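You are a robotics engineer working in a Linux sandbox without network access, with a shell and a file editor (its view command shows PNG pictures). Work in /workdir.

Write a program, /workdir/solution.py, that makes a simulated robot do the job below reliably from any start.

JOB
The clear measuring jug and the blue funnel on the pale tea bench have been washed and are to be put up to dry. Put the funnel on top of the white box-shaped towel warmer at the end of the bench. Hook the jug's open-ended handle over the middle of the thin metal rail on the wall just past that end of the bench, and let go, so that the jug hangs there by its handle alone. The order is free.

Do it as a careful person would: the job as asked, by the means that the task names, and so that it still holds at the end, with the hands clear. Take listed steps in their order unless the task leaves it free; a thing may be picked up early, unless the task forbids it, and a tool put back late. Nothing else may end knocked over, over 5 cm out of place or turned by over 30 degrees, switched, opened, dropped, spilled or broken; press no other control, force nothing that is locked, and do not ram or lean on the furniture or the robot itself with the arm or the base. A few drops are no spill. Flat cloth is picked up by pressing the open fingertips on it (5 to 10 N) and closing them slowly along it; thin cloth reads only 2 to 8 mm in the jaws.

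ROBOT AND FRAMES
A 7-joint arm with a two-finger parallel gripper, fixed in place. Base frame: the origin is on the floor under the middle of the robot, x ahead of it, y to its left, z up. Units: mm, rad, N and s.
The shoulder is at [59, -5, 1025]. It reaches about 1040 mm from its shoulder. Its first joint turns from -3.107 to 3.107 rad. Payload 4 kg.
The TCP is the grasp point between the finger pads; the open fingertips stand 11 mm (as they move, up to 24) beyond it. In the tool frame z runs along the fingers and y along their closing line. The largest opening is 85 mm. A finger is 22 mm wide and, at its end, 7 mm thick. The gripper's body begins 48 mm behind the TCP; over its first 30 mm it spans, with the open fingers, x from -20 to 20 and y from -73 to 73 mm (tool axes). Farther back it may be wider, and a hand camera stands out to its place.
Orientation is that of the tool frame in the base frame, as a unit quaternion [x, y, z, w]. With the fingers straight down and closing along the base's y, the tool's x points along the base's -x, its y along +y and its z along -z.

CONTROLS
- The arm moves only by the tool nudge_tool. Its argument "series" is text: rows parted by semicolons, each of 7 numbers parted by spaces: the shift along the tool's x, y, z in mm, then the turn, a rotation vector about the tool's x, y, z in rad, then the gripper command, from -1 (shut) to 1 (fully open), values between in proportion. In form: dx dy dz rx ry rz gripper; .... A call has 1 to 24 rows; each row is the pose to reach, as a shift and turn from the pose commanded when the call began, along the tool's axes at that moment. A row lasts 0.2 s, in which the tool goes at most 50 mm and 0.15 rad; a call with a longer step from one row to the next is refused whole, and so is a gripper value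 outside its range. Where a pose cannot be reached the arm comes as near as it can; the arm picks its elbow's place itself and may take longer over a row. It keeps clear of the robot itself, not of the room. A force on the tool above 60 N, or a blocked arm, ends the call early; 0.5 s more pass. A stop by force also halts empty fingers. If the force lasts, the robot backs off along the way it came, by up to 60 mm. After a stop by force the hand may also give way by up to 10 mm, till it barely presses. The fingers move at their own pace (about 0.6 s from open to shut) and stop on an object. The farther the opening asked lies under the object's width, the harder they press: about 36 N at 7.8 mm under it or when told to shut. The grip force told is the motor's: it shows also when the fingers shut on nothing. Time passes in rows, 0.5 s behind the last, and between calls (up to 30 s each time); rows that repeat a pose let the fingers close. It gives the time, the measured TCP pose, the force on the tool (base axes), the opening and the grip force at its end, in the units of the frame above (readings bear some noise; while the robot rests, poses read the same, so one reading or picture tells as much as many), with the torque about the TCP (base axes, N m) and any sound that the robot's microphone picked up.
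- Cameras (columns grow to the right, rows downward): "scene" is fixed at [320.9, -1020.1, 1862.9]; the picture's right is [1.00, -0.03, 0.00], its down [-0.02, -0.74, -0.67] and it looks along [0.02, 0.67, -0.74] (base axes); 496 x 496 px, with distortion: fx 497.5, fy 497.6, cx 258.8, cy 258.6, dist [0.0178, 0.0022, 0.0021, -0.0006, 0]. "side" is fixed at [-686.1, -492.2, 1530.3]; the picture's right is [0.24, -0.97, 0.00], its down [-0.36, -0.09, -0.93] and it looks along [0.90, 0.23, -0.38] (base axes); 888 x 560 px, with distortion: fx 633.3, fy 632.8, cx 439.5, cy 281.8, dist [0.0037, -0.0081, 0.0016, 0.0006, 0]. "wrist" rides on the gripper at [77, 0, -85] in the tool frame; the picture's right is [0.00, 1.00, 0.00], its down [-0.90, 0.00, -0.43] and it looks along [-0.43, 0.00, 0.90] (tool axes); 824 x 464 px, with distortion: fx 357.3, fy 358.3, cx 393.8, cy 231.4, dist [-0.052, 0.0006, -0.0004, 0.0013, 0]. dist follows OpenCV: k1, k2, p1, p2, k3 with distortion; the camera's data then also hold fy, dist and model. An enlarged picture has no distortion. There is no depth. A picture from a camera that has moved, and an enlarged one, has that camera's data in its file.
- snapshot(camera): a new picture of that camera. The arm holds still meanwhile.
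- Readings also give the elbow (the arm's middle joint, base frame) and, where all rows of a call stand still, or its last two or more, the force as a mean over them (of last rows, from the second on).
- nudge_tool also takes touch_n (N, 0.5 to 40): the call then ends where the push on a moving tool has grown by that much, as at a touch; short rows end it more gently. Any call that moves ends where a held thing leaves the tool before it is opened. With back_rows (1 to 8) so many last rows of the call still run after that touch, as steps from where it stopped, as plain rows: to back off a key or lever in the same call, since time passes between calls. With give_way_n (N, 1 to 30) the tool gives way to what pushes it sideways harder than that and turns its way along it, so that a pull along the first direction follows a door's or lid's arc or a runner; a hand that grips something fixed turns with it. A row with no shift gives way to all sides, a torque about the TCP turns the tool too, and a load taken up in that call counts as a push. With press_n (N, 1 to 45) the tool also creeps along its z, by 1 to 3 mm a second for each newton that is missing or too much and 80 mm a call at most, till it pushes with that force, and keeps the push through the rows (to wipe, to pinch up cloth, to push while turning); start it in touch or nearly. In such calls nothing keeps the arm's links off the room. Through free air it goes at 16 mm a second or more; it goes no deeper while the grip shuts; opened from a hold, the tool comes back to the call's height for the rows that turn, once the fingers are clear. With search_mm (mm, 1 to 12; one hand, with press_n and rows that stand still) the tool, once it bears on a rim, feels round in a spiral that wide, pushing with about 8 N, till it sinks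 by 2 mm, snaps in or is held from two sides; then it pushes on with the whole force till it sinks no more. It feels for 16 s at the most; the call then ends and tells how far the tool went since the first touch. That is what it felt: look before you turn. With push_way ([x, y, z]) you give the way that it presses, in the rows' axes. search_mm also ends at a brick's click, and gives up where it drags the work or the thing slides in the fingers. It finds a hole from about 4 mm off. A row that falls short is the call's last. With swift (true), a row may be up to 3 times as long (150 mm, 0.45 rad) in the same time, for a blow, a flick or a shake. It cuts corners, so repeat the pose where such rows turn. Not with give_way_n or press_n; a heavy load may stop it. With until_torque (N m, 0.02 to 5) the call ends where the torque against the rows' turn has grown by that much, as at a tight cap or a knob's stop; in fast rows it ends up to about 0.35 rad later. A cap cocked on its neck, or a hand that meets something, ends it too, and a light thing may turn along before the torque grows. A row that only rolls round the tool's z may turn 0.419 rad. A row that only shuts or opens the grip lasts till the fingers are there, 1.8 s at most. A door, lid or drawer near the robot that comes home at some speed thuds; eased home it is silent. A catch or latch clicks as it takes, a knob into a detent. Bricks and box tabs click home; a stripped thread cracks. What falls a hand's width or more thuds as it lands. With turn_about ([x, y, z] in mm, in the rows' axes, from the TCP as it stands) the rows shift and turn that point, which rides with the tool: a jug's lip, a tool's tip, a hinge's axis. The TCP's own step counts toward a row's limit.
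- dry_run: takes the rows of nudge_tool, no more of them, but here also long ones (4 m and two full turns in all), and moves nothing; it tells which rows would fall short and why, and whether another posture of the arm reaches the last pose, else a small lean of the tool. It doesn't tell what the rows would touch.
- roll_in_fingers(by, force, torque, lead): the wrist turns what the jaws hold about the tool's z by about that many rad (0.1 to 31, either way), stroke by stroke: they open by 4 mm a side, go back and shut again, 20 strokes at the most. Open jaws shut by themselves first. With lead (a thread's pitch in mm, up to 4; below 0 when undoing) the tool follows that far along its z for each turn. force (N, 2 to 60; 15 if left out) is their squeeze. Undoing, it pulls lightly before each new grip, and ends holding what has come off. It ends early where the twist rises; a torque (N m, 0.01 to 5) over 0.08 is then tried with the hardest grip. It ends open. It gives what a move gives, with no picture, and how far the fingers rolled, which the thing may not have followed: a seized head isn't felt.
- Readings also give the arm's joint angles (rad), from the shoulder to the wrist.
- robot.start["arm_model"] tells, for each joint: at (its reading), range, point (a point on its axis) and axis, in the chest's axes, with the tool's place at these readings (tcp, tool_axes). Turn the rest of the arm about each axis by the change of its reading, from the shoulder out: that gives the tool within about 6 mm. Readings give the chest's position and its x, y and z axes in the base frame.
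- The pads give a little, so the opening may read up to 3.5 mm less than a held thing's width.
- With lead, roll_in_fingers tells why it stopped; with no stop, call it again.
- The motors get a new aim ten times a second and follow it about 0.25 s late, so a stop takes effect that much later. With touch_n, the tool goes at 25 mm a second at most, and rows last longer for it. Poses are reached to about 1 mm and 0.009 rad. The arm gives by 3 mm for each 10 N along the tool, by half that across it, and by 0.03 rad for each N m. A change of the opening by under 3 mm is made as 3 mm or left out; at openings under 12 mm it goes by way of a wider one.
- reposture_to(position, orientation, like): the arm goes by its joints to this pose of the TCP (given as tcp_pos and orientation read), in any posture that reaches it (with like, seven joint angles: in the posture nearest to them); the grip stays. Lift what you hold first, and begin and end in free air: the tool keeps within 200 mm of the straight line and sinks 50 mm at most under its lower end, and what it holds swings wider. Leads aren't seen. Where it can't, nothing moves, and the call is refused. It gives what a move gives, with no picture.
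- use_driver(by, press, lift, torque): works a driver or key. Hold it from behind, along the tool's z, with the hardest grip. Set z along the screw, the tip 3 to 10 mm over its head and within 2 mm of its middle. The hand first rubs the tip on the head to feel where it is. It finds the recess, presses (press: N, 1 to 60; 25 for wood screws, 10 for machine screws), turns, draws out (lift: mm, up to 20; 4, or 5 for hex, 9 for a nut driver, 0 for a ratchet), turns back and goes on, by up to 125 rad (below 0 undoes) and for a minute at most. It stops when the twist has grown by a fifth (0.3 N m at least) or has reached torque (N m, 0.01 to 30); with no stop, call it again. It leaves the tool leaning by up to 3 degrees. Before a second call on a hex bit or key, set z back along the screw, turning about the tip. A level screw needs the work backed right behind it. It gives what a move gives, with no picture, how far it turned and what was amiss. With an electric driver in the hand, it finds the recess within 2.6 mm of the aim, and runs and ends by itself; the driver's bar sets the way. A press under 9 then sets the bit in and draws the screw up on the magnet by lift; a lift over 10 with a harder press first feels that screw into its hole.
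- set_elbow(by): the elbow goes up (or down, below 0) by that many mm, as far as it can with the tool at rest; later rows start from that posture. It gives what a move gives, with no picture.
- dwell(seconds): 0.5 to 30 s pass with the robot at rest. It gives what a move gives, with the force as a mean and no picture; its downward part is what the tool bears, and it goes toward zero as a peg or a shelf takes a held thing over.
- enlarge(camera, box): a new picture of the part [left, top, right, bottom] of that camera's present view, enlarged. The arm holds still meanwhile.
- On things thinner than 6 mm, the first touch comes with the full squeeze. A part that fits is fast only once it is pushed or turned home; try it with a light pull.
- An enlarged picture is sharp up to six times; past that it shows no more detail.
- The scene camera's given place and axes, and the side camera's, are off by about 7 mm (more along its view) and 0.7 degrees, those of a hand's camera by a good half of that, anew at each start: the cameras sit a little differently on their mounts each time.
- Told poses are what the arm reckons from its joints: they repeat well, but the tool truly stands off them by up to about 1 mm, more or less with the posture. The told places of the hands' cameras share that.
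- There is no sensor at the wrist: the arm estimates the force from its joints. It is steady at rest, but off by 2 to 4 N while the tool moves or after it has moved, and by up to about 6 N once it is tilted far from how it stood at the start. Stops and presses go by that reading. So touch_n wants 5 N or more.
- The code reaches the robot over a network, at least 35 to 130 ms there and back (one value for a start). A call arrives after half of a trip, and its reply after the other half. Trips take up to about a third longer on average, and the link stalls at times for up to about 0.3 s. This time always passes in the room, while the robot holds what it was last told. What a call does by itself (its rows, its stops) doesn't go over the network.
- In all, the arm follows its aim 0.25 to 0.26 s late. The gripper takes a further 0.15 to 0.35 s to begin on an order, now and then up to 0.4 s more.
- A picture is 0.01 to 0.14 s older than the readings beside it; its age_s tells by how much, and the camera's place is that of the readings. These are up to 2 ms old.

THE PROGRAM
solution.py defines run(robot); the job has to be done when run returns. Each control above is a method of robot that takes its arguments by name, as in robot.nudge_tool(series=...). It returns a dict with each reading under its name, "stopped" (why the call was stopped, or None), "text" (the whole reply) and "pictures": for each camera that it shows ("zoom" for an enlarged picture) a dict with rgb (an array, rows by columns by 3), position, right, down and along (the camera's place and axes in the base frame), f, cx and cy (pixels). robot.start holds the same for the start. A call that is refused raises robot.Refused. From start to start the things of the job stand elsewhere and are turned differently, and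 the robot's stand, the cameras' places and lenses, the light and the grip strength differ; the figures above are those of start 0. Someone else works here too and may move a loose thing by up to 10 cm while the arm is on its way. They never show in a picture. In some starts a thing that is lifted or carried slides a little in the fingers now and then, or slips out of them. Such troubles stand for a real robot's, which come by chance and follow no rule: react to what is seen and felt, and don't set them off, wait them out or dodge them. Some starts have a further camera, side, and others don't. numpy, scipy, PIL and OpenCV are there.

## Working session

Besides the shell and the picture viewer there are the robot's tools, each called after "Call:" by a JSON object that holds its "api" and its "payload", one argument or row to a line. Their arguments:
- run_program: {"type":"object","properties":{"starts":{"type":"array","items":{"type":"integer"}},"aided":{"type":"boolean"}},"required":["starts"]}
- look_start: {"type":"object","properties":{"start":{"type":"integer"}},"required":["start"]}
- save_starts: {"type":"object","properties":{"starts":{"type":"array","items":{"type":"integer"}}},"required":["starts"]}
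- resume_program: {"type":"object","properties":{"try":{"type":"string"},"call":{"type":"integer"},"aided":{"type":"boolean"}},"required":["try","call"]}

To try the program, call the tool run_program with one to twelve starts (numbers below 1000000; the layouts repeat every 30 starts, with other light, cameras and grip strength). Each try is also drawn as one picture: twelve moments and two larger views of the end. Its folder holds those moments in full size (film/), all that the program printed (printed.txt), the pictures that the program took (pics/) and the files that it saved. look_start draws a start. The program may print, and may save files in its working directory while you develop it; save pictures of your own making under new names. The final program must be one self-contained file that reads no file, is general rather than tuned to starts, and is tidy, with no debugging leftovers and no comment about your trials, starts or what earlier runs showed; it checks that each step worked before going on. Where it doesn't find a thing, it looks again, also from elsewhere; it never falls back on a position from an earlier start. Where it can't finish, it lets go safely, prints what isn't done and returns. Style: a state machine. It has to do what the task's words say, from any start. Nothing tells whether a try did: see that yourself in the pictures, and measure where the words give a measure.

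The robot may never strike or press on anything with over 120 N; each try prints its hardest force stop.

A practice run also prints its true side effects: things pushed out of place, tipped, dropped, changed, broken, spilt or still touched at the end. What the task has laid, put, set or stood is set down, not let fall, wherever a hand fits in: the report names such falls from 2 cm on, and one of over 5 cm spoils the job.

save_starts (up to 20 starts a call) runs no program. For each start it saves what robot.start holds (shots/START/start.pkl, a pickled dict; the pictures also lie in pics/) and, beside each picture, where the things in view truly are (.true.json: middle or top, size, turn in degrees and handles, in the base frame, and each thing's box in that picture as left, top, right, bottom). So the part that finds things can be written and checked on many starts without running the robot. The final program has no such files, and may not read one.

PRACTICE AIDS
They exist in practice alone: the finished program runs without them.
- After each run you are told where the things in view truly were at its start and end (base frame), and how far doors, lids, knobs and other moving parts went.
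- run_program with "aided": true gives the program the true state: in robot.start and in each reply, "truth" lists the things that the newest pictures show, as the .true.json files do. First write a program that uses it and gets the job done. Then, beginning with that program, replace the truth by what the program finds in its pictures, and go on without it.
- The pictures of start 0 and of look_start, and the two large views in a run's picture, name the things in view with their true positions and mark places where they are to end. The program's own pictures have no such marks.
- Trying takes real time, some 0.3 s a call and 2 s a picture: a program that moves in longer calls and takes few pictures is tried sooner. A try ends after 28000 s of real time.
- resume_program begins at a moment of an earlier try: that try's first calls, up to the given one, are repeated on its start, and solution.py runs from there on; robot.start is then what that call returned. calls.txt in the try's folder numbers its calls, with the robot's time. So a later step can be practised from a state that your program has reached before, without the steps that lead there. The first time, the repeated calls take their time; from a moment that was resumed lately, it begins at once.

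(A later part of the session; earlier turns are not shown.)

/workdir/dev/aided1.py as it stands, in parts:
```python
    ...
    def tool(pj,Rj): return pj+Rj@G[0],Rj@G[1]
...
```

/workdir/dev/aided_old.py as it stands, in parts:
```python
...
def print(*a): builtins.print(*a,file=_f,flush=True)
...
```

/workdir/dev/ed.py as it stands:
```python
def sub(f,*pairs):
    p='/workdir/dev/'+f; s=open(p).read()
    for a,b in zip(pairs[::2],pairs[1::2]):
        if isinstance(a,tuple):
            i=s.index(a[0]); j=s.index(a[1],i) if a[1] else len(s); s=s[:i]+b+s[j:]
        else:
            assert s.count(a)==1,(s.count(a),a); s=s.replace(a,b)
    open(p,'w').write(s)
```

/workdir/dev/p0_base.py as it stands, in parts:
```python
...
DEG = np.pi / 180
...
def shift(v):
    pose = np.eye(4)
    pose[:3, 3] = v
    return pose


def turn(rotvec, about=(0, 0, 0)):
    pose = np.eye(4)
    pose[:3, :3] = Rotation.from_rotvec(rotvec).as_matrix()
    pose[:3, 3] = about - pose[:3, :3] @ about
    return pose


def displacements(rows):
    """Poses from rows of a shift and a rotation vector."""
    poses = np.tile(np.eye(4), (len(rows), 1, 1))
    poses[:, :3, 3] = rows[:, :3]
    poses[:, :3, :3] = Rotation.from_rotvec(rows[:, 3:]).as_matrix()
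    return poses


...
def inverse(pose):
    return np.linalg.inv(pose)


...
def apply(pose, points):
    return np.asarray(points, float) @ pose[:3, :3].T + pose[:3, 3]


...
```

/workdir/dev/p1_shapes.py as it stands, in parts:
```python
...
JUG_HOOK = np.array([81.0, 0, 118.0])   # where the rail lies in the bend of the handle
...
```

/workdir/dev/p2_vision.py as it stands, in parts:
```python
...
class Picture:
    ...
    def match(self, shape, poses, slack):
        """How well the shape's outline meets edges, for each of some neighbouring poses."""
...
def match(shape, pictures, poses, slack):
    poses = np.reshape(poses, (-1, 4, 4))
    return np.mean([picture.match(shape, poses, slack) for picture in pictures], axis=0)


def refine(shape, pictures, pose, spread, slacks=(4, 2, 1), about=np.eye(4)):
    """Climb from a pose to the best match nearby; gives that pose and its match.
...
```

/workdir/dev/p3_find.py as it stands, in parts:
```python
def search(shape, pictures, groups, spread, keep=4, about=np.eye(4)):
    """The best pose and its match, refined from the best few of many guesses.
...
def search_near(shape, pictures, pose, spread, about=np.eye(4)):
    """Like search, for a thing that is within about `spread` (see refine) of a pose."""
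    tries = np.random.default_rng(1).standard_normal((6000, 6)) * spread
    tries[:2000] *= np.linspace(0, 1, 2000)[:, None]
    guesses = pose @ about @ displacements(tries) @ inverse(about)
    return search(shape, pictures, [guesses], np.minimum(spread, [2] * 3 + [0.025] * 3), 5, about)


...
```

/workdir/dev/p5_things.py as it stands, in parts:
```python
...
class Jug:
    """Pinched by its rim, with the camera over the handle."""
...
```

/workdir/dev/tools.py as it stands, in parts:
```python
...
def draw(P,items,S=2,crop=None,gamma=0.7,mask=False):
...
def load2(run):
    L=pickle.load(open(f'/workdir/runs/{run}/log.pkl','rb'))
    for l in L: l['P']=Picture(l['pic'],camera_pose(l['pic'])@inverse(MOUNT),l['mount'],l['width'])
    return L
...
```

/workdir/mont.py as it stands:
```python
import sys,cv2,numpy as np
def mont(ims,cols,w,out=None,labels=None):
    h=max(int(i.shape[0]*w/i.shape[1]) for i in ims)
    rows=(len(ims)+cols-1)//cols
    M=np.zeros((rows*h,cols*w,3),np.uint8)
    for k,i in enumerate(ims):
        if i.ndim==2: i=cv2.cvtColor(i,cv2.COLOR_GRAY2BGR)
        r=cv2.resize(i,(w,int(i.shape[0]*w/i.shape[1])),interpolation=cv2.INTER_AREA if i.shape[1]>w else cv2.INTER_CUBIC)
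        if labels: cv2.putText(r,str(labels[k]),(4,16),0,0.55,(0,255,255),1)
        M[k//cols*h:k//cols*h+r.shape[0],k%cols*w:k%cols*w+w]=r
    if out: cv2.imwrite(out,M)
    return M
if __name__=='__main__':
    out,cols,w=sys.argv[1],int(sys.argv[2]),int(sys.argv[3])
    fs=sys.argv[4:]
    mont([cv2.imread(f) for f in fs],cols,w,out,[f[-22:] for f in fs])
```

Call:
{"api": "resume_program", "payload": {
  "try": "013_start26",
  "call": 91,
  "aided": true
}}

```text
start 26: the program ran to its end; ended at 238 s after 6 calls; force stops 0; side effects: funnel was let fall 4 cm into its place; picture: runs/015_start26/film.png
truly, at the start (base frame, mm): funnel middle [148.0, -695.0, 862.0], turned 91.0 degrees; towel warmer top top [442.0, -560.0, 1140.0], turned -90.0 degrees; measuring jug middle [166.0, -428.0, 872.0], turned -132.0 degrees; cloth rail bar top [574.0, 150.0, 1083.0], turned -90.0 degrees; light switch rocker middle [626.0, -190.0, 1343.0], turned to 7.0 degrees (shut -7.0, open 7.0)
truly, at the end (base frame, mm): funnel middle [151.0, -690.0, 862.0], turned 103.0 degrees; towel warmer top top [442.0, -560.0, 1140.0], turned -90.0 degrees; measuring jug middle [550.0, 149.0, 997.0], turned -1.0 degrees; cloth rail bar top [574.0, 150.0, 1083.0], turned -90.0 degrees; towel warmer door middle [287.0, -561.0, 999.0], turned to 0.0 degrees (shut 0.0, open 110.0); towel warmer switch middle [288.0, -710.0, 834.0], turned to -7.0 degrees (shut -7.0, open 7.0); white guest towel middle [174.0, -910.0, 812.0], its own corners [[228.0, -972.0, 803.0], [231.0, -967.0, 809.0], [253.0, -953.0, 807.0], [229.0, -974.0, 819.0]], 29% lying open
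truly, parts that move: light switch rocker turns from -7 (shut) to 7 (open) degrees: 7 at the start, 7 to 7 on the way, 7 at the end; towel warmer door turns from 0 (shut) to 110 (open) degrees: 0 at the start, 0 to 0 on the way, 0 at the end; towel warmer switch turns from -7 (shut) to 7 (open) degrees: -7 at the start, -7 to -7 on the way, -7 at the end; towel chest top drawer slides from 0 (shut) to 370 (open) mm: 0 at the start, 0 to 0 on the way, 0 at the end
229.9 902.7 17.6 3.1 None | 231.1 914.4 17.6 2.8 None | 232.8 979.9 16.5 0.1 stopped in row 7: the held thing left the tool; the commanded pose is now the measured one | 235.4 1089.7 16.5 0.1 None | 238.0 1200.0 16.5 0.0 None | [{'name': 'funnel', 'centre': [151.0, -690.0, 862.0], 'size': [135.0, 115.0, 125.0], 'yaw': 103.0, 'tilt': 0, 'foot_top_z': [800.0, 925.0]}] True []
```

```bash
cd /workdir/dev && cat > t13.py <<'E'
from tools import *
res={}
for s in (6,8,17,18,20,25):
    L=load2('013_start%d'%s)
    for i,l in enumerate(L):
        if l['tag'] in('lift','hook') and l['fits'] and l['fits'][-1][0]=='jug_shape':
            P=l['P']; T=l['fits'][-1][1]; o=[]
            for name,f in (('n',lambda p:search_near(jug_shape,[P],p,(2,2,6,.03,.06,.1),Jug.pivot)),('w',lambda p:search_near(jug_shape,[P],p,(2,2,16,.03,.06,.1),Jug.pivot))):
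              for dz in (0,33):
                pose,sc=f(T@shift(dz*Z))
                e=np.linalg.norm(apply(pose,JUG_HOOK)-apply(T,JUG_HOOK)); o.append('%s%d %.2f %4.1f'%(name,dz,sc,e))
            print(s,i,l['tag'],'%.2f'%l['fits'][-1][2],' | '.join(o)); P.edge_maps={}
    del L
E
python t13.py
```

```text
6 15 lift 0.36 n0 0.37  0.7 | n33 0.36  0.1 | w0 0.36  0.6 | w33 0.36  0.8
6 16 hook 0.30 n0 0.36 22.4 | n33 0.29  2.3 | w0 0.36 22.3 | w33 0.30  0.3
6 17 hook 0.44 n0 0.44  0.2 | n33 0.31  9.7 | w0 0.44  0.2 | w33 0.44  0.2
6 18 hook 0.36 n0 0.35  0.1 | n33 0.26 12.0 | w0 0.35  0.0 | w33 0.36  0.0
6 19 hook 0.43 n0 0.42  0.5 | n33 0.29 14.4 | w0 0.43  0.1 | w33 0.43  0.2
8 15 lift 0.40 n0 0.40  0.0 | n33 0.40  0.2 | w0 0.40  0.0 | w33 0.40  0.0
8 16 hook 0.38 n0 0.38  0.1 | n33 0.38  1.3 | w0 0.38  0.1 | w33 0.38  0.2
8 17 hook 0.35 n0 0.36  0.4 | n33 0.21 20.5 | w0 0.36  0.4 | w33 0.36  0.5
8 18 hook 0.37 n0 0.37  0.0 | n33 0.36  0.6 | w0 0.37  0.1 | w33 0.37  0.0
8 19 hook 0.31 n0 0.31  0.1 | n33 0.28  7.5 | w0 0.31  0.1 | w33 0.31  0.0
17 15 lift 0.34 n0 0.33  0.5 | n33 0.26 34.0 | w0 0.33  0.9 | w33 0.34  0.3
17 16 hook 0.31 n0 0.31  0.2 | n33 0.20 22.8 | w0 0.32  0.3 | w33 0.32  0.1
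17 17 hook 0.30 n0 0.30  0.1 | n33 0.22  9.0 | w0 0.30  0.2 | w33 0.30  0.5
17 18 hook 0.35 n0 0.35  0.2 | n33 0.34  0.2 | w0 0.35  0.2 | w33 0.35  0.2
17 19 hook 0.27 n0 0.27  0.2 | n33 0.26 15.5 | w0 0.28  0.2 | w33 0.27  0.1
18 21 lift 0.35 n0 0.35  2.1 | n33 0.32  3.2 | w0 0.35  2.0 | w33 0.35  2.0
18 22 hook 0.32 n0 0.32  0.2 | n33 0.23 16.5 | w0 0.32  0.3 | w33 0.32  0.5
18 23 hook 0.30 n0 0.29  2.4 | n33 0.28  1.2 | w0 0.31  0.4 | w33 0.29  2.9
18 24 hook 0.31 n0 0.30  0.1 | n33 0.29  4.1 | w0 0.31  0.1 | w33 0.30  2.7
18 25 hook 0.30 n0 0.31  0.1 | n33 0.20 23.3 | w0 0.31  0.2 | w33 0.31  0.1
20 17 lift 0.31 n0 0.31  0.2 | n33 0.26 20.6 | w0 0.31  0.2 | w33 0.31  0.2
20 18 hook 0.33 n0 0.33  0.2 | n33 0.23 16.4 | w0 0.33  0.1 | w33 0.33  0.0
20 19 hook 0.29 n0 0.29  0.0 | n33 0.21 28.9 | w0 0.29  0.4 | w33 0.29  0.2
20 20 hook 0.31 n0 0.31 11.8 | n33 0.31 12.5 | w0 0.31 12.8 | w33 0.31 12.6
20 21 hook 0.27 n0 0.27 13.6 | n33 0.27 13.6 | w0 0.26 13.7 | w33 0.26  0.1
25 15 lift 0.39 n0 0.38  0.2 | n33 0.25 22.6 | w0 0.39  0.5 | w33 0.38  0.5
25 16 hook 0.35 n0 0.35  0.2 | n33 0.34  2.7 | w0 0.35  0.1 | w33 0.35  0.4
25 17 hook 0.31 n0 0.32  0.4 | n33 0.18 20.4 | w0 0.31  0.1 | w33 0.32  0.1
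25 18 hook 0.31 n0 0.31  0.3 | n33 0.24 18.8 | w0 0.31  1.8 | w33 0.31  0.3
25 19 hook 0.31 n0 0.31  0.1 | n33 0.22  7.0 | w0 0.31  0.1 | w33 0.31  0.0
```

```bash
cd /workdir/dev && grep -hE "FIT (lift|hook)" ../runs/013_start6/dbg.txt ../runs/013_start20/dbg.txt ../runs/013_start8/dbg.txt| cut -c1-190; cat > t14.py <<'E'
from tools import *
def sn(shape, pictures, pose, spread, about, n=6000, keep=5):
    tries = np.random.default_rng(1).standard_normal((n, 6)) * spread
    tries[:n//2] *= np.linspace(0, 1, n//2)[:, None]
    guesses = pose @ about @ displacements(tries) @ inverse(about)
    return search(shape, pictures, [guesses], np.minimum(spread, [2] * 3 + [0.025] * 3), keep, about)
def two(P,p):
    b,s=search_near(jug_shape,[P],p,(2,2,14,.03,.06,.1),Jug.pivot)
    turned = [[b @ turn(yaw * Z)] for yaw in np.arange(-30, 31, 2) * DEG]
    return search(jug_shape,[P],turned,(1,1,2,.02,.02,.02),4,Jug.pivot)
V=dict(old=lambda P,p:search_near(jug_shape,[P],p,(2,2,6,.03,.06,.1),Jug.pivot),
 wide=lambda P,p:sn(jug_shape,[P],p,(2,2,14,.03,.06,.16),Jug.pivot,12000,8),two=two)
R={k:[] for k in V}
for run in sys.argv[1:]:
    L=load2(run); held=None
    for i,l in enumerate(L):
        if l['tag']=='grip' and l['fits']: held={k:inverse(l['P'].tool)@l['fits'][-1][1] for k in V}
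        if l['tag'] in('lift','hook') and l['fits'] and l['fits'][-1][0]=='jug_shape':
            P=l['P']; o=[]; bad=0
            for k,f in V.items():
                pose,sc=f(P,P.tool@held[k]); held[k]=inverse(P.tool)@pose
                e=apply(inverse(pose),l['truth']['measuring jug']['handles'][0])-(94,0,80); R[k].append(np.linalg.norm(e)); bad|=R[k][-1]>6
                o.append('%s %.2f %s'%(k,sc,e.round(0)))
            if bad: print(run,i,l['tag'],' | '.join(o),flush=True)
            P.edge_maps={}
    del L
for k in R: print(k,np.percentile(R[k],[50,90,100]))
E
export OMP_NUM_THREADS=1; (python t14.py 013_start{6,8,17,18,19,20,21} 012_start{4,6} > /tmp/a.txt &  python t14.py 013_start{22,23,24,25,26} 012_start{8,10,12} 011_start1 > /tmp/b.txt; wait); cat /tmp/a.txt /tmp/b.txt
```

```text
  FIT lift jug_shape search_near 0.36 [ 238.6 -459.4  923.8] yaw -56.2 lean 0.3 in tool [  1. -47. 123.] handle err [ 0.5 -0.6 -1.8] 0.8s
  FIT hook jug_shape search_near 0.30 [ 487.   106.8 1035.7] yaw -10.2 lean 6.4 in tool [-19.4 -50.5 132.8] handle err [ -0.5 -28.   -0.7] 0.6s
  FIT hook jug_shape search_near 0.44 [ 602.3  102.3 1065.7] yaw -15.7 lean 14.2 in tool [-18.1 -49.7 132.2] handle err [ 0.8 -1.6 -0.7] 0.7s
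  FIT hook jug_shape search_near 0.35 [ 614.6  103.9 1001.8] yaw 0.1 lean 12.1 in tool [-18.7 -50.  131.4] handle err [ 0.9 -2.3 -1.9] 0.8s
  FIT hook jug_shape search_near 0.43 [660.2 105.1 932.8] yaw -0.6 lean 29.1 in tool [-16.3 -49.8 131.8] handle err [ 0.7 -1.4 -1.9] 0.7s
  FIT lift jug_shape search_near 0.31 [ 160.3 -549.6  923.9] yaw 179.6 lean 1.2 in tool [ -0.7 -45.9 123.3] handle err [ 0.3  5.4 -1.7] 0.7s
  FIT hook jug_shape search_near 0.33 [ 454.9  152.  1049.6] yaw 1.2 lean 15.2 in tool [  0.2 -46.8 123.7] handle err [ 1.   2.7 -1.8] 0.7s
  FIT hook jug_shape search_near 0.29 [ 551.2  149.3 1064.1] yaw -1.4 lean 15.2 in tool [  0.5 -46.2 123.7] handle err [ 0.4  5.5 -2.1] 0.9s
  FIT hook jug_shape search_near 0.29 [ 563.7  151.9 1000.5] yaw -10.5 lean 11.6 in tool [  0.2 -46.7 124.3] handle err [-1.4 21.9 -1. ] 0.8s
  FIT hook jug_shape search_near 0.27 [609.4 153.3 935.4] yaw 8.9 lean 28.4 in tool [  1.7 -47.9 123.4] handle err [ 0.4  6.1 -2.3] 0.6s
  FIT lift jug_shape search_near 0.40 [ 113.6 -355.3  917.8] yaw -75.5 lean 0.4 in tool [  0.2 -46.9 128. ] handle err [ 0.6  1.6 -0.3] 0.7s
  FIT hook jug_shape search_near 0.38 [ 407.2  201.8 1042. ] yaw 4.2 lean 15.1 in tool [ -0.2 -47.2 135.1] handle err [0.3 2.2 0.5] 0.7s
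  FIT hook jug_shape search_near 0.35 [ 503.3  200.8 1060.2] yaw 2.4 lean 14.5 in tool [ -0.4 -46.4 140.4] handle err [-0.3  0.4 -0.1] 0.8s
  FIT hook jug_shape search_near 0.37 [ 517.6  201.6 1000.6] yaw -1.0 lean 12.5 in tool [ -0.3 -46.4 140.2] handle err [-0.1  3.3 -0.1] 0.8s
  FIT hook jug_shape search_near 0.31 [559.  201.5 931.4] yaw -0.4 lean 29.0 in tool [ -0.7 -47.2 139.6] handle err [ 1.3  1.7 -0.6] 0.7s
013_start6 16 hook old 0.30 [ -1. -28.  -1.] | wide 0.36 [ 3. -1. -2.] | two 0.37 [ 3. -1. -2.]
013_start17 17 hook old 0.30 [ 1.  3. -2.] | wide 0.32 [-4. 32. -1.] | two 0.32 [-4. 32. -2.]
013_start17 18 hook old 0.35 [ 1.  2. -2.] | wide 0.35 [ 1.  2. -2.] | two 0.35 [-5. 33. -1.]
013_start18 23 hook old 0.30 [ 0.  0. -0.] | wide 0.29 [ 0.  2. -0.] | two 0.29 [-13. -47.  -1.]
013_start18 24 hook old 0.31 [0. 2. 0.] | wide 0.30 [0. 2. 1.] | two 0.28 [-36. -74.  -1.]
013_start18 25 hook old 0.30 [1. 2. 1.] | wide 0.28 [ 2.  4. -1.] | two 0.28 [ -9. -45.  -1.]
013_start19 22 hook old 0.25 [0. 3. 0.] | wide 0.25 [0. 3. 0.] | two 0.25 [ -4. -29.   1.]
013_start19 23 hook old 0.29 [1. 3. 0.] | wide 0.29 [1. 3. 0.] | two 0.28 [ -4. -29.  -2.]
013_start19 24 hook old 0.25 [2. 2. 1.] | wide 0.25 [2. 1. 2.] | two 0.26 [-11. -48.   0.]
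013_start20 19 hook old 0.29 [ 0.  6. -2.] | wide 0.29 [ 0.  5. -2.] | two 0.30 [ -4. -29.  -2.]
013_start20 20 hook old 0.31 [-1. 22. -1.] | wide 0.31 [-2. 22. -1.] | two 0.31 [-17. -55.  -2.]
013_start20 21 hook old 0.27 [ 0.  6. -2.] | wide 0.26 [ 0.  6. -2.] | two 0.26 [ -4. -27.  -3.]
013_start21 19 hook old 0.25 [ 3. 13.  2.] | wide 0.27 [ 1. 20. -0.] | two 0.27 [ 1. 19. -0.]
012_start4 20 hook old 0.27 [ 1. -4. -2.] | wide 0.27 [ 1. -4. -1.] | two 0.27 [-2. 26. -1.]
012_start6 14 hook old 0.30 [ -0. -28.  -1.] | wide 0.35 [ 2. -2. -3.] | two 0.34 [ 3. -1. -2.]
old [ 2.69  6.29 27.97]
wide [ 3.08  5.78 31.8 ]
two [ 3.45 40.7  82.13]
013_start22 17 hook old 0.33 [ 1.  3. -0.] | wide 0.34 [ -2. -24.  -0.] | two 0.33 [ 1.  3. -0.]
013_start22 19 hook old 0.28 [ 0. 19.  1.] | wide 0.28 [ 1. 17.  1.] | two 0.28 [ 1. 18.  1.]
013_start23 23 hook old 0.31 [ 0.  4. -2.] | wide 0.31 [ 0.  4. -2.] | two 0.31 [ -4. -29.  -2.]
013_start23 24 hook old 0.26 [ 1.  3. -1.] | wide 0.26 [ 1.  3. -1.] | two 0.26 [-12. -50.  -0.]
013_start24 17 hook old 0.30 [-1.  4. -1.] | wide 0.30 [-1.  3. -1.] | two 0.31 [-5. 30.  0.]
013_start24 19 hook old 0.30 [ 2. 17.  3.] | wide 0.30 [ 2. 17.  3.] | two 0.29 [ 2. 16.  3.]
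013_start26 22 hook old 0.31 [ 2.  3. -2.] | wide 0.31 [ 2.  3. -2.] | two 0.31 [-13.  51.  -2.]
013_start26 23 hook old 0.36 [-1. -1.  3.] | wide 0.36 [-1. -1.  3.] | two 0.33 [-34.  75.  -2.]
013_start26 24 hook old 0.29 [ 2.  2. -0.] | wide 0.31 [1. 2. 0.] | two 0.27 [-0. 18. -1.]
012_start8 24 hook old 0.28 [ 2.  1. -0.] | wide 0.28 [ 2.  1. -0.] | two 0.29 [ -8. -43.  -0.]
012_start10 15 hook old 0.35 [-1. -1. -1.] | wide 0.35 [-1. -0. -1.] | two 0.35 [-6. 32. -1.]
012_start10 16 hook old 0.40 [-1. -1. -1.] | wide 0.40 [-0. -1. -1.] | two 0.38 [-4. 29. -1.]
012_start10 17 hook old 0.30 [ 0. 14. -0.] | wide 0.30 [-1. 16. -1.] | two 0.30 [ 0. 14. -0.]
old [ 2.51  4.52 19.07]
wide [ 2.61  4.89 24.27]
two [ 3.02 31.72 82.15]
```

```bash
cd /workdir/dev && cat > t15.py <<'E'
from tools import *
ims=[];names=[]
for run,idx in (('013_start20',(17,18,19,20,21)),('013_start6',(16,))):
    L=load2(run)
    for i in idx:
        ims.append(draw(L[i]['P'],[(jug_shape,L[i]['fits'][-1][1])],1,crop=(180,0,680,464),gamma=0.9)); names.append(run+' %d'%i)
mont(ims,3,640,'/workdir/pics/m1.png',names); print(L[0]['P'].rgb.shape)
E
python t15.py
```

```text
(460, 824, 3)
```

View /workdir/pics/m1.png

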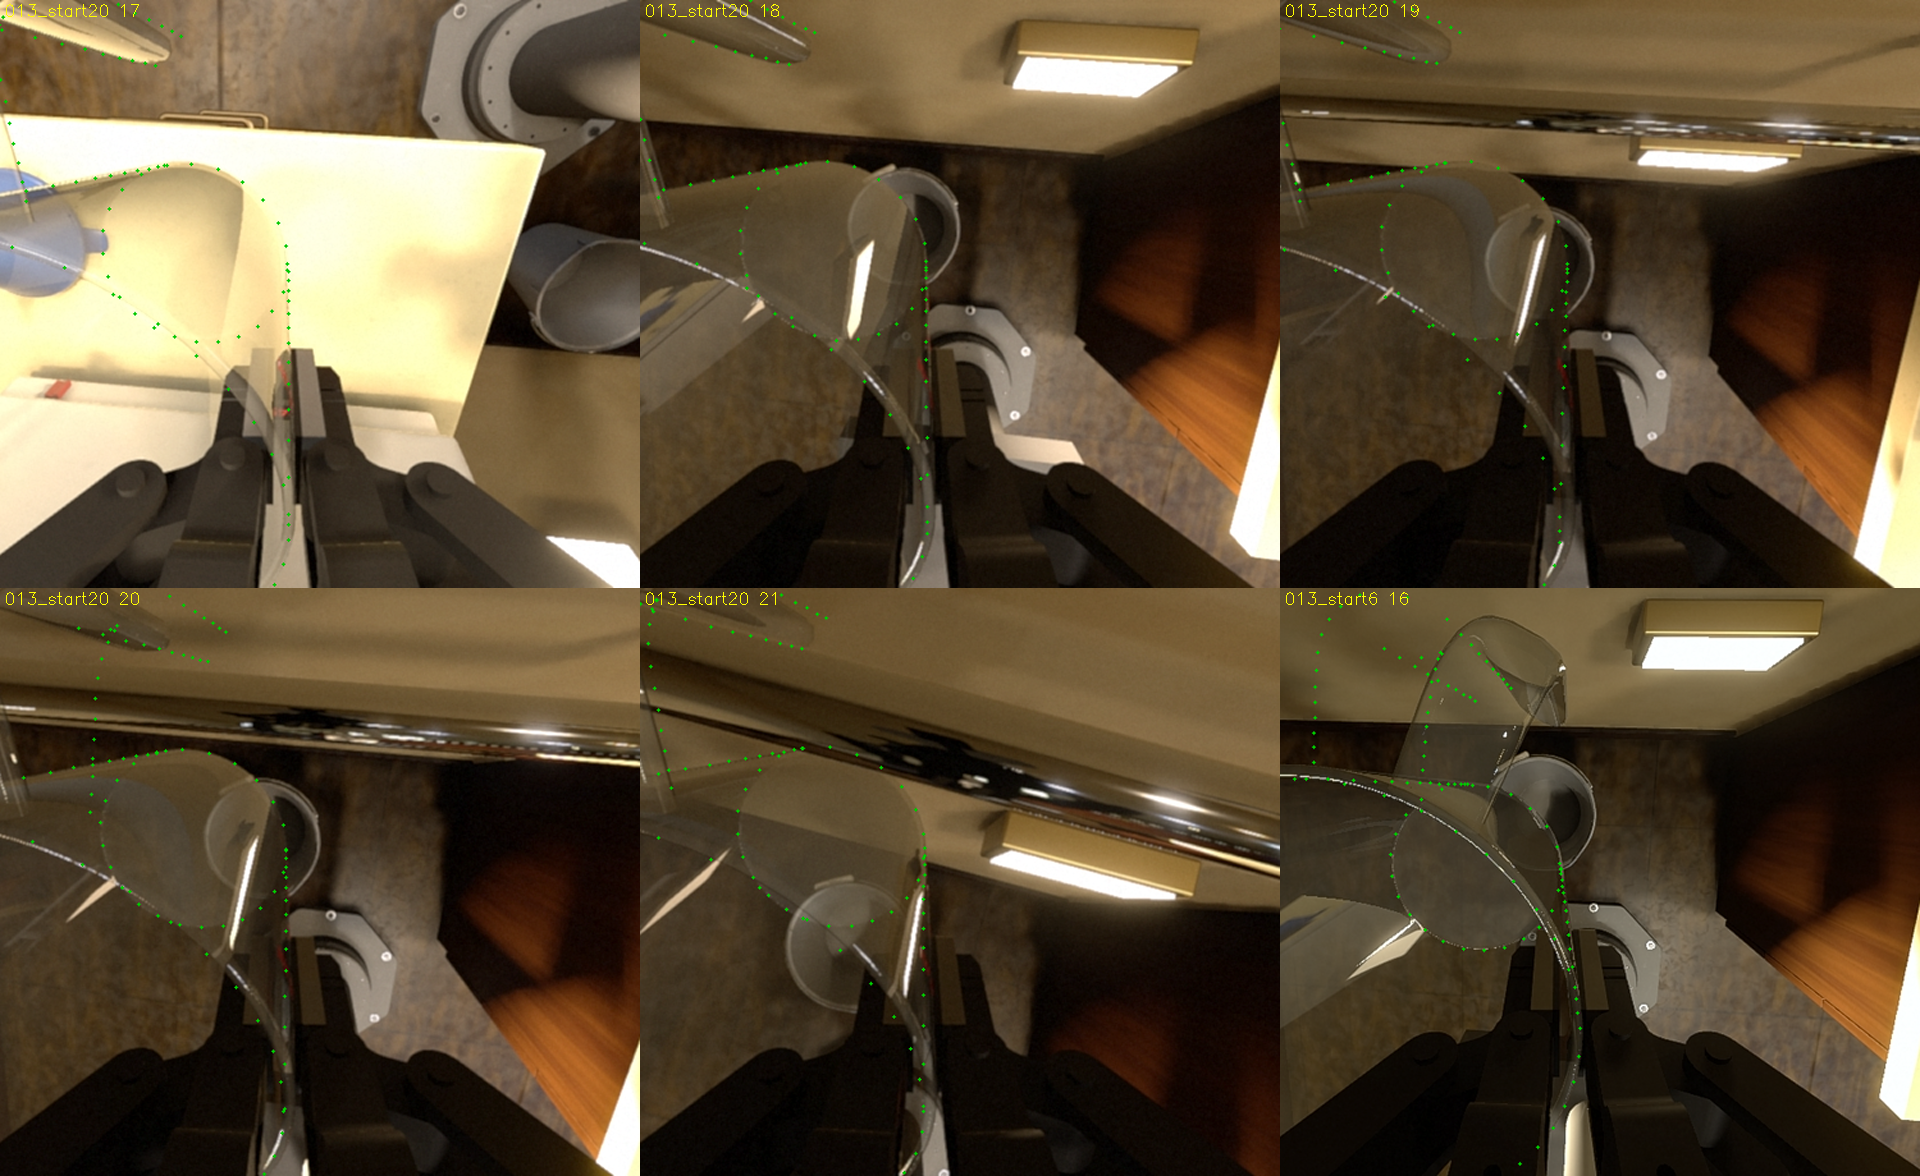

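```bash
cd /workdir/dev && python - <<'E'
from ed import sub
sub('t14.py',('V=dict(','R={k'),'''def pad(P,p,sp=(1,1,14,.03,.08,.2)):
    return search_near(jug_shape,[P],p,sp,inverse(p)@P.tool)
def hyst(P,p):
    pose,sc=pad(P,p); s0=match(jug_shape,[P],p,1)[0]
    return (pose,sc) if sc>s0+0.05 else (p,s0)
V=dict(pad=pad,hyst=hyst,pad0=lambda P,p:pad(P,p,(0.3,1,14,.03,.08,.2)))
''')
E
export OMP_NUM_THREADS=1; (python t14.py 013_start{6,8,17,18,19,20,21} 012_start{4,6} > /tmp/a.txt &  python t14.py 013_start{22,23,24,25,26} 012_start{8,10,12} 011_start1 > /tmp/b.txt; wait); cat /tmp/a.txt /tmp/b.txt
```

```text
013_start6 16 hook pad 0.27 [ -7. -42.  -2.] | hyst 0.27 [ -7. -42.  -2.] | pad0 0.27 [-10. -48.  -1.]
013_start6 17 hook pad 0.32 [ -9. -42.  -0.] | hyst 0.32 [ -9. -42.  -0.] | pad0 0.31 [-10. -44.  -0.]
013_start6 18 hook pad 0.33 [-10. -47.   1.] | hyst 0.33 [-10. -47.   1.] | pad0 0.33 [-11. -47.   1.]
013_start6 19 hook pad 0.36 [-16. -55.  -4.] | hyst 0.36 [-16. -55.  -4.] | pad0 0.35 [-10. -43.  -2.]
013_start8 16 hook pad 0.38 [ 0.  3. -0.] | hyst 0.38 [ 0.  3. -0.] | pad0 0.29 [ 0. 10. -0.]
013_start8 17 hook pad 0.34 [ 1.  2. -2.] | hyst 0.34 [ 1.  2. -2.] | pad0 0.29 [-0. 11. -2.]
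013_start8 18 hook pad 0.37 [-0.  4. -0.] | hyst 0.34 [ 1.  2. -1.] | pad0 0.28 [ 0. 12. -2.]
013_start8 19 hook pad 0.31 [ 1.  2. -1.] | hyst 0.31 [ 1.  1. -1.] | pad0 0.28 [ 1. 11.  0.]
013_start20 21 hook pad 0.26 [ 0.  6. -2.] | hyst 0.24 [ 1.  2. -2.] | pad0 0.25 [ 0.  4. -2.]
013_start21 16 hook pad 0.30 [ 2. -3.  5.] | hyst 0.30 [ 2. -3.  5.] | pad0 0.28 [ 1. -7. -2.]
012_start4 21 hook pad 0.26 [  4. -11.   4.] | hyst 0.30 [ 1. -3.  1.] | pad0 0.26 [  3. -11.   4.]
012_start4 22 hook pad 0.28 [  3. -12.   6.] | hyst 0.29 [ 1. -3.  1.] | pad0 0.28 [  3. -12.   5.]
012_start4 23 hook pad 0.23 [ -0. -18.   1.] | hyst 0.30 [ 1. -5.  0.] | pad0 0.22 [  2. -11.  -1.]
012_start6 14 hook pad 0.25 [-11. -53.  -0.] | hyst 0.25 [-11. -52.  -1.] | pad0 0.26 [ -9. -48.  -1.]
012_start6 15 hook pad 0.28 [-13. -52.  -3.] | hyst 0.24 [-12. -53.  -1.] | pad0 0.28 [-10. -47.  -3.]
012_start6 16 hook pad 0.32 [-12. -49.  -2.] | hyst 0.31 [-13. -50.  -1.] | pad0 0.28 [-10. -49.   3.]
012_start6 17 hook pad 0.36 [-15. -54.  -4.] | hyst 0.37 [-15. -54.  -4.] | pad0 0.30 [-12. -53.  -6.]
pad [ 3.59 49.61 57.11]
hyst [ 3.49 50.31 57.11]
pad0 [ 4.41 48.33 54.42]
013_start22 19 hook pad 0.27 [ 4. -1.  4.] | hyst 0.27 [ 4. -1.  4.] | pad0 0.26 [ 4. -3.  4.]
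013_start24 16 hook pad 0.30 [-0. -6.  7.] | hyst 0.30 [-0. -6.  7.] | pad0 0.30 [-0. -7.  7.]
013_start24 19 hook pad 0.26 [ 5. -6.  7.] | hyst 0.23 [ 0. -0.  1.] | pad0 0.26 [-1. -1.  4.]
013_start25 16 hook pad 0.35 [1. 3. 0.] | hyst 0.35 [1. 3. 0.] | pad0 0.30 [ 0. 11.  0.]
013_start25 17 hook pad 0.31 [ 1.  2. -1.] | hyst 0.27 [1. 2. 0.] | pad0 0.25 [ 1.  9. -1.]
013_start25 18 hook pad 0.31 [ 2.  2. -1.] | hyst 0.29 [1. 2. 0.] | pad0 0.30 [ 1.  9. -1.]
013_start25 19 hook pad 0.31 [ 1.  4. -0.] | hyst 0.30 [ 1.  4. -1.] | pad0 0.28 [1. 8. 0.]
013_start26 23 hook pad 0.31 [1. 3. 1.] | hyst 0.32 [1. 2. 0.] | pad0 0.28 [ 1.  9. -1.]
012_start8 22 hook pad 0.31 [-0.  4. -0.] | hyst 0.32 [-0.  4. -1.] | pad0 0.28 [-0.  6. -1.]
012_start10 14 hook pad 0.39 [ 0.  0. -1.] | hyst 0.39 [ 0.  0. -1.] | pad0 0.35 [ 1. -5.  5.]
012_start12 14 hook pad 0.32 [-1. -1.  2.] | hyst 0.32 [-2. -1.  2.] | pad0 0.31 [ -1. -14.   2.]
012_start12 15 hook pad 0.41 [-1.  2.  0.] | hyst 0.40 [-1.  2.  0.] | pad0 0.34 [ -1. -13.   1.]
012_start12 16 hook pad 0.39 [-1.  3.  1.] | hyst 0.39 [-1.  3.  0.] | pad0 0.30 [ -1. -11.   0.]
012_start12 17 hook pad 0.34 [1. 2. 1.] | hyst 0.30 [1. 2. 1.] | pad0 0.25 [  1. -20.   2.]
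011_start1 15 hook pad 0.29 [ 1. -1.  0.] | hyst 0.29 [ 1. -1.  0.] | pad0 0.26 [ 3. -5. 26.]
011_start1 16 hook pad 0.29 [1. 0. 1.] | hyst 0.24 [ 1. -1.  0.] | pad0 0.24 [ 2. -4. 28.]
011_start1 17 hook pad 0.28 [ 1. -5. -0.] | hyst 0.28 [ 1. -5. -0.] | pad0 0.24 [ 1. -6. -1.]
pad [ 2.45  4.37 10.22]
hyst [2.44 4.55 9.12]
pad0 [ 3.5  12.32 27.83]
```

```bash
cd /workdir/dev && python - <<'E'
from ed import sub
sub('t14.py',('def pad(','R={k'),'''def wide(P,p): return search_near(jug_shape,[P],p,(4,4,14,.03,.06,.16),Jug.pivot)
def hy(f,m):
    def g(P,p):
        a,s0=refine(jug_shape,[P],p,(.5,.5,1,.005,.005,.005),(1,),Jug.pivot)
        pose,sc=f(P,p)
        return (pose,sc) if sc>s0+m else (a,s0)
    return g
def hy0(f,m):
    def g(P,p):
        s0=match(jug_shape,[P],p,1)[0]
        pose,sc=f(P,p)
        return (pose,sc) if sc>s0+m else (p,s0)
    return g
V=dict(a=hy(wide,.03),b=hy0(wide,.05),c=hy(lambda P,p:sn(jug_shape,[P],p,(3,3,14,.03,.06,.16),Jug.pivot,12000,8),.03))
''')
E
export OMP_NUM_THREADS=1; (python t14.py 013_start{6,8,17,18,19,20,21} 012_start{4,6} > /tmp/a.txt &  python t14.py 013_start{22,23,24,25,26} 012_start{8,10,12} 011_start1 > /tmp/b.txt; wait); cat /tmp/a.txt /tmp/b.txt
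```

```text
013_start6 16 hook a 0.30 [ -1. -28.  -1.] | b 0.30 [ -1. -28.  -1.] | c 0.36 [ 3. -2. -2.]
013_start20 21 hook a 0.25 [ 1.  5. -2.] | b 0.27 [-0. 21. -3.] | c 0.27 [ 0.  6. -2.]
013_start21 19 hook a 0.27 [ 1. 19. -0.] | b 0.27 [ 1. 20. -0.] | c 0.27 [ 1. 19. -0.]
012_start4 20 hook a 0.24 [ 1. -7. -2.] | b 0.26 [ -4. -32.  -1.] | c 0.24 [ 1. -7. -2.]
012_start4 21 hook a 0.30 [ 1. -2.  1.] | b 0.23 [ -5. -34.  -1.] | c 0.30 [ 1. -2.  1.]
012_start6 14 hook a 0.30 [ -0. -28.  -1.] | b 0.30 [ -0. -28.  -1.] | c 0.34 [ 2. -1. -2.]
a [ 2.7   5.75 28.03]
b [ 2.84 20.43 34.12]
c [ 2.58  5.28 19.41]
013_start22 19 hook a 0.28 [ 0. 19.  1.] | b 0.28 [-0. 21.  1.] | c 0.28 [ 1. 18.  1.]
013_start24 19 hook a 0.29 [ 2. 17.  3.] | b 0.30 [ 2. 17.  3.] | c 0.29 [ 2. 17.  3.]
012_start10 17 hook a 0.28 [ 3. -0.  2.] | b 0.30 [ 0. 13. -0.] | c 0.30 [-1. 16. -1.]
a [ 2.28  3.52 19.31]
b [ 2.44  4.28 21.07]
c [ 2.27  4.66 18.14]
```

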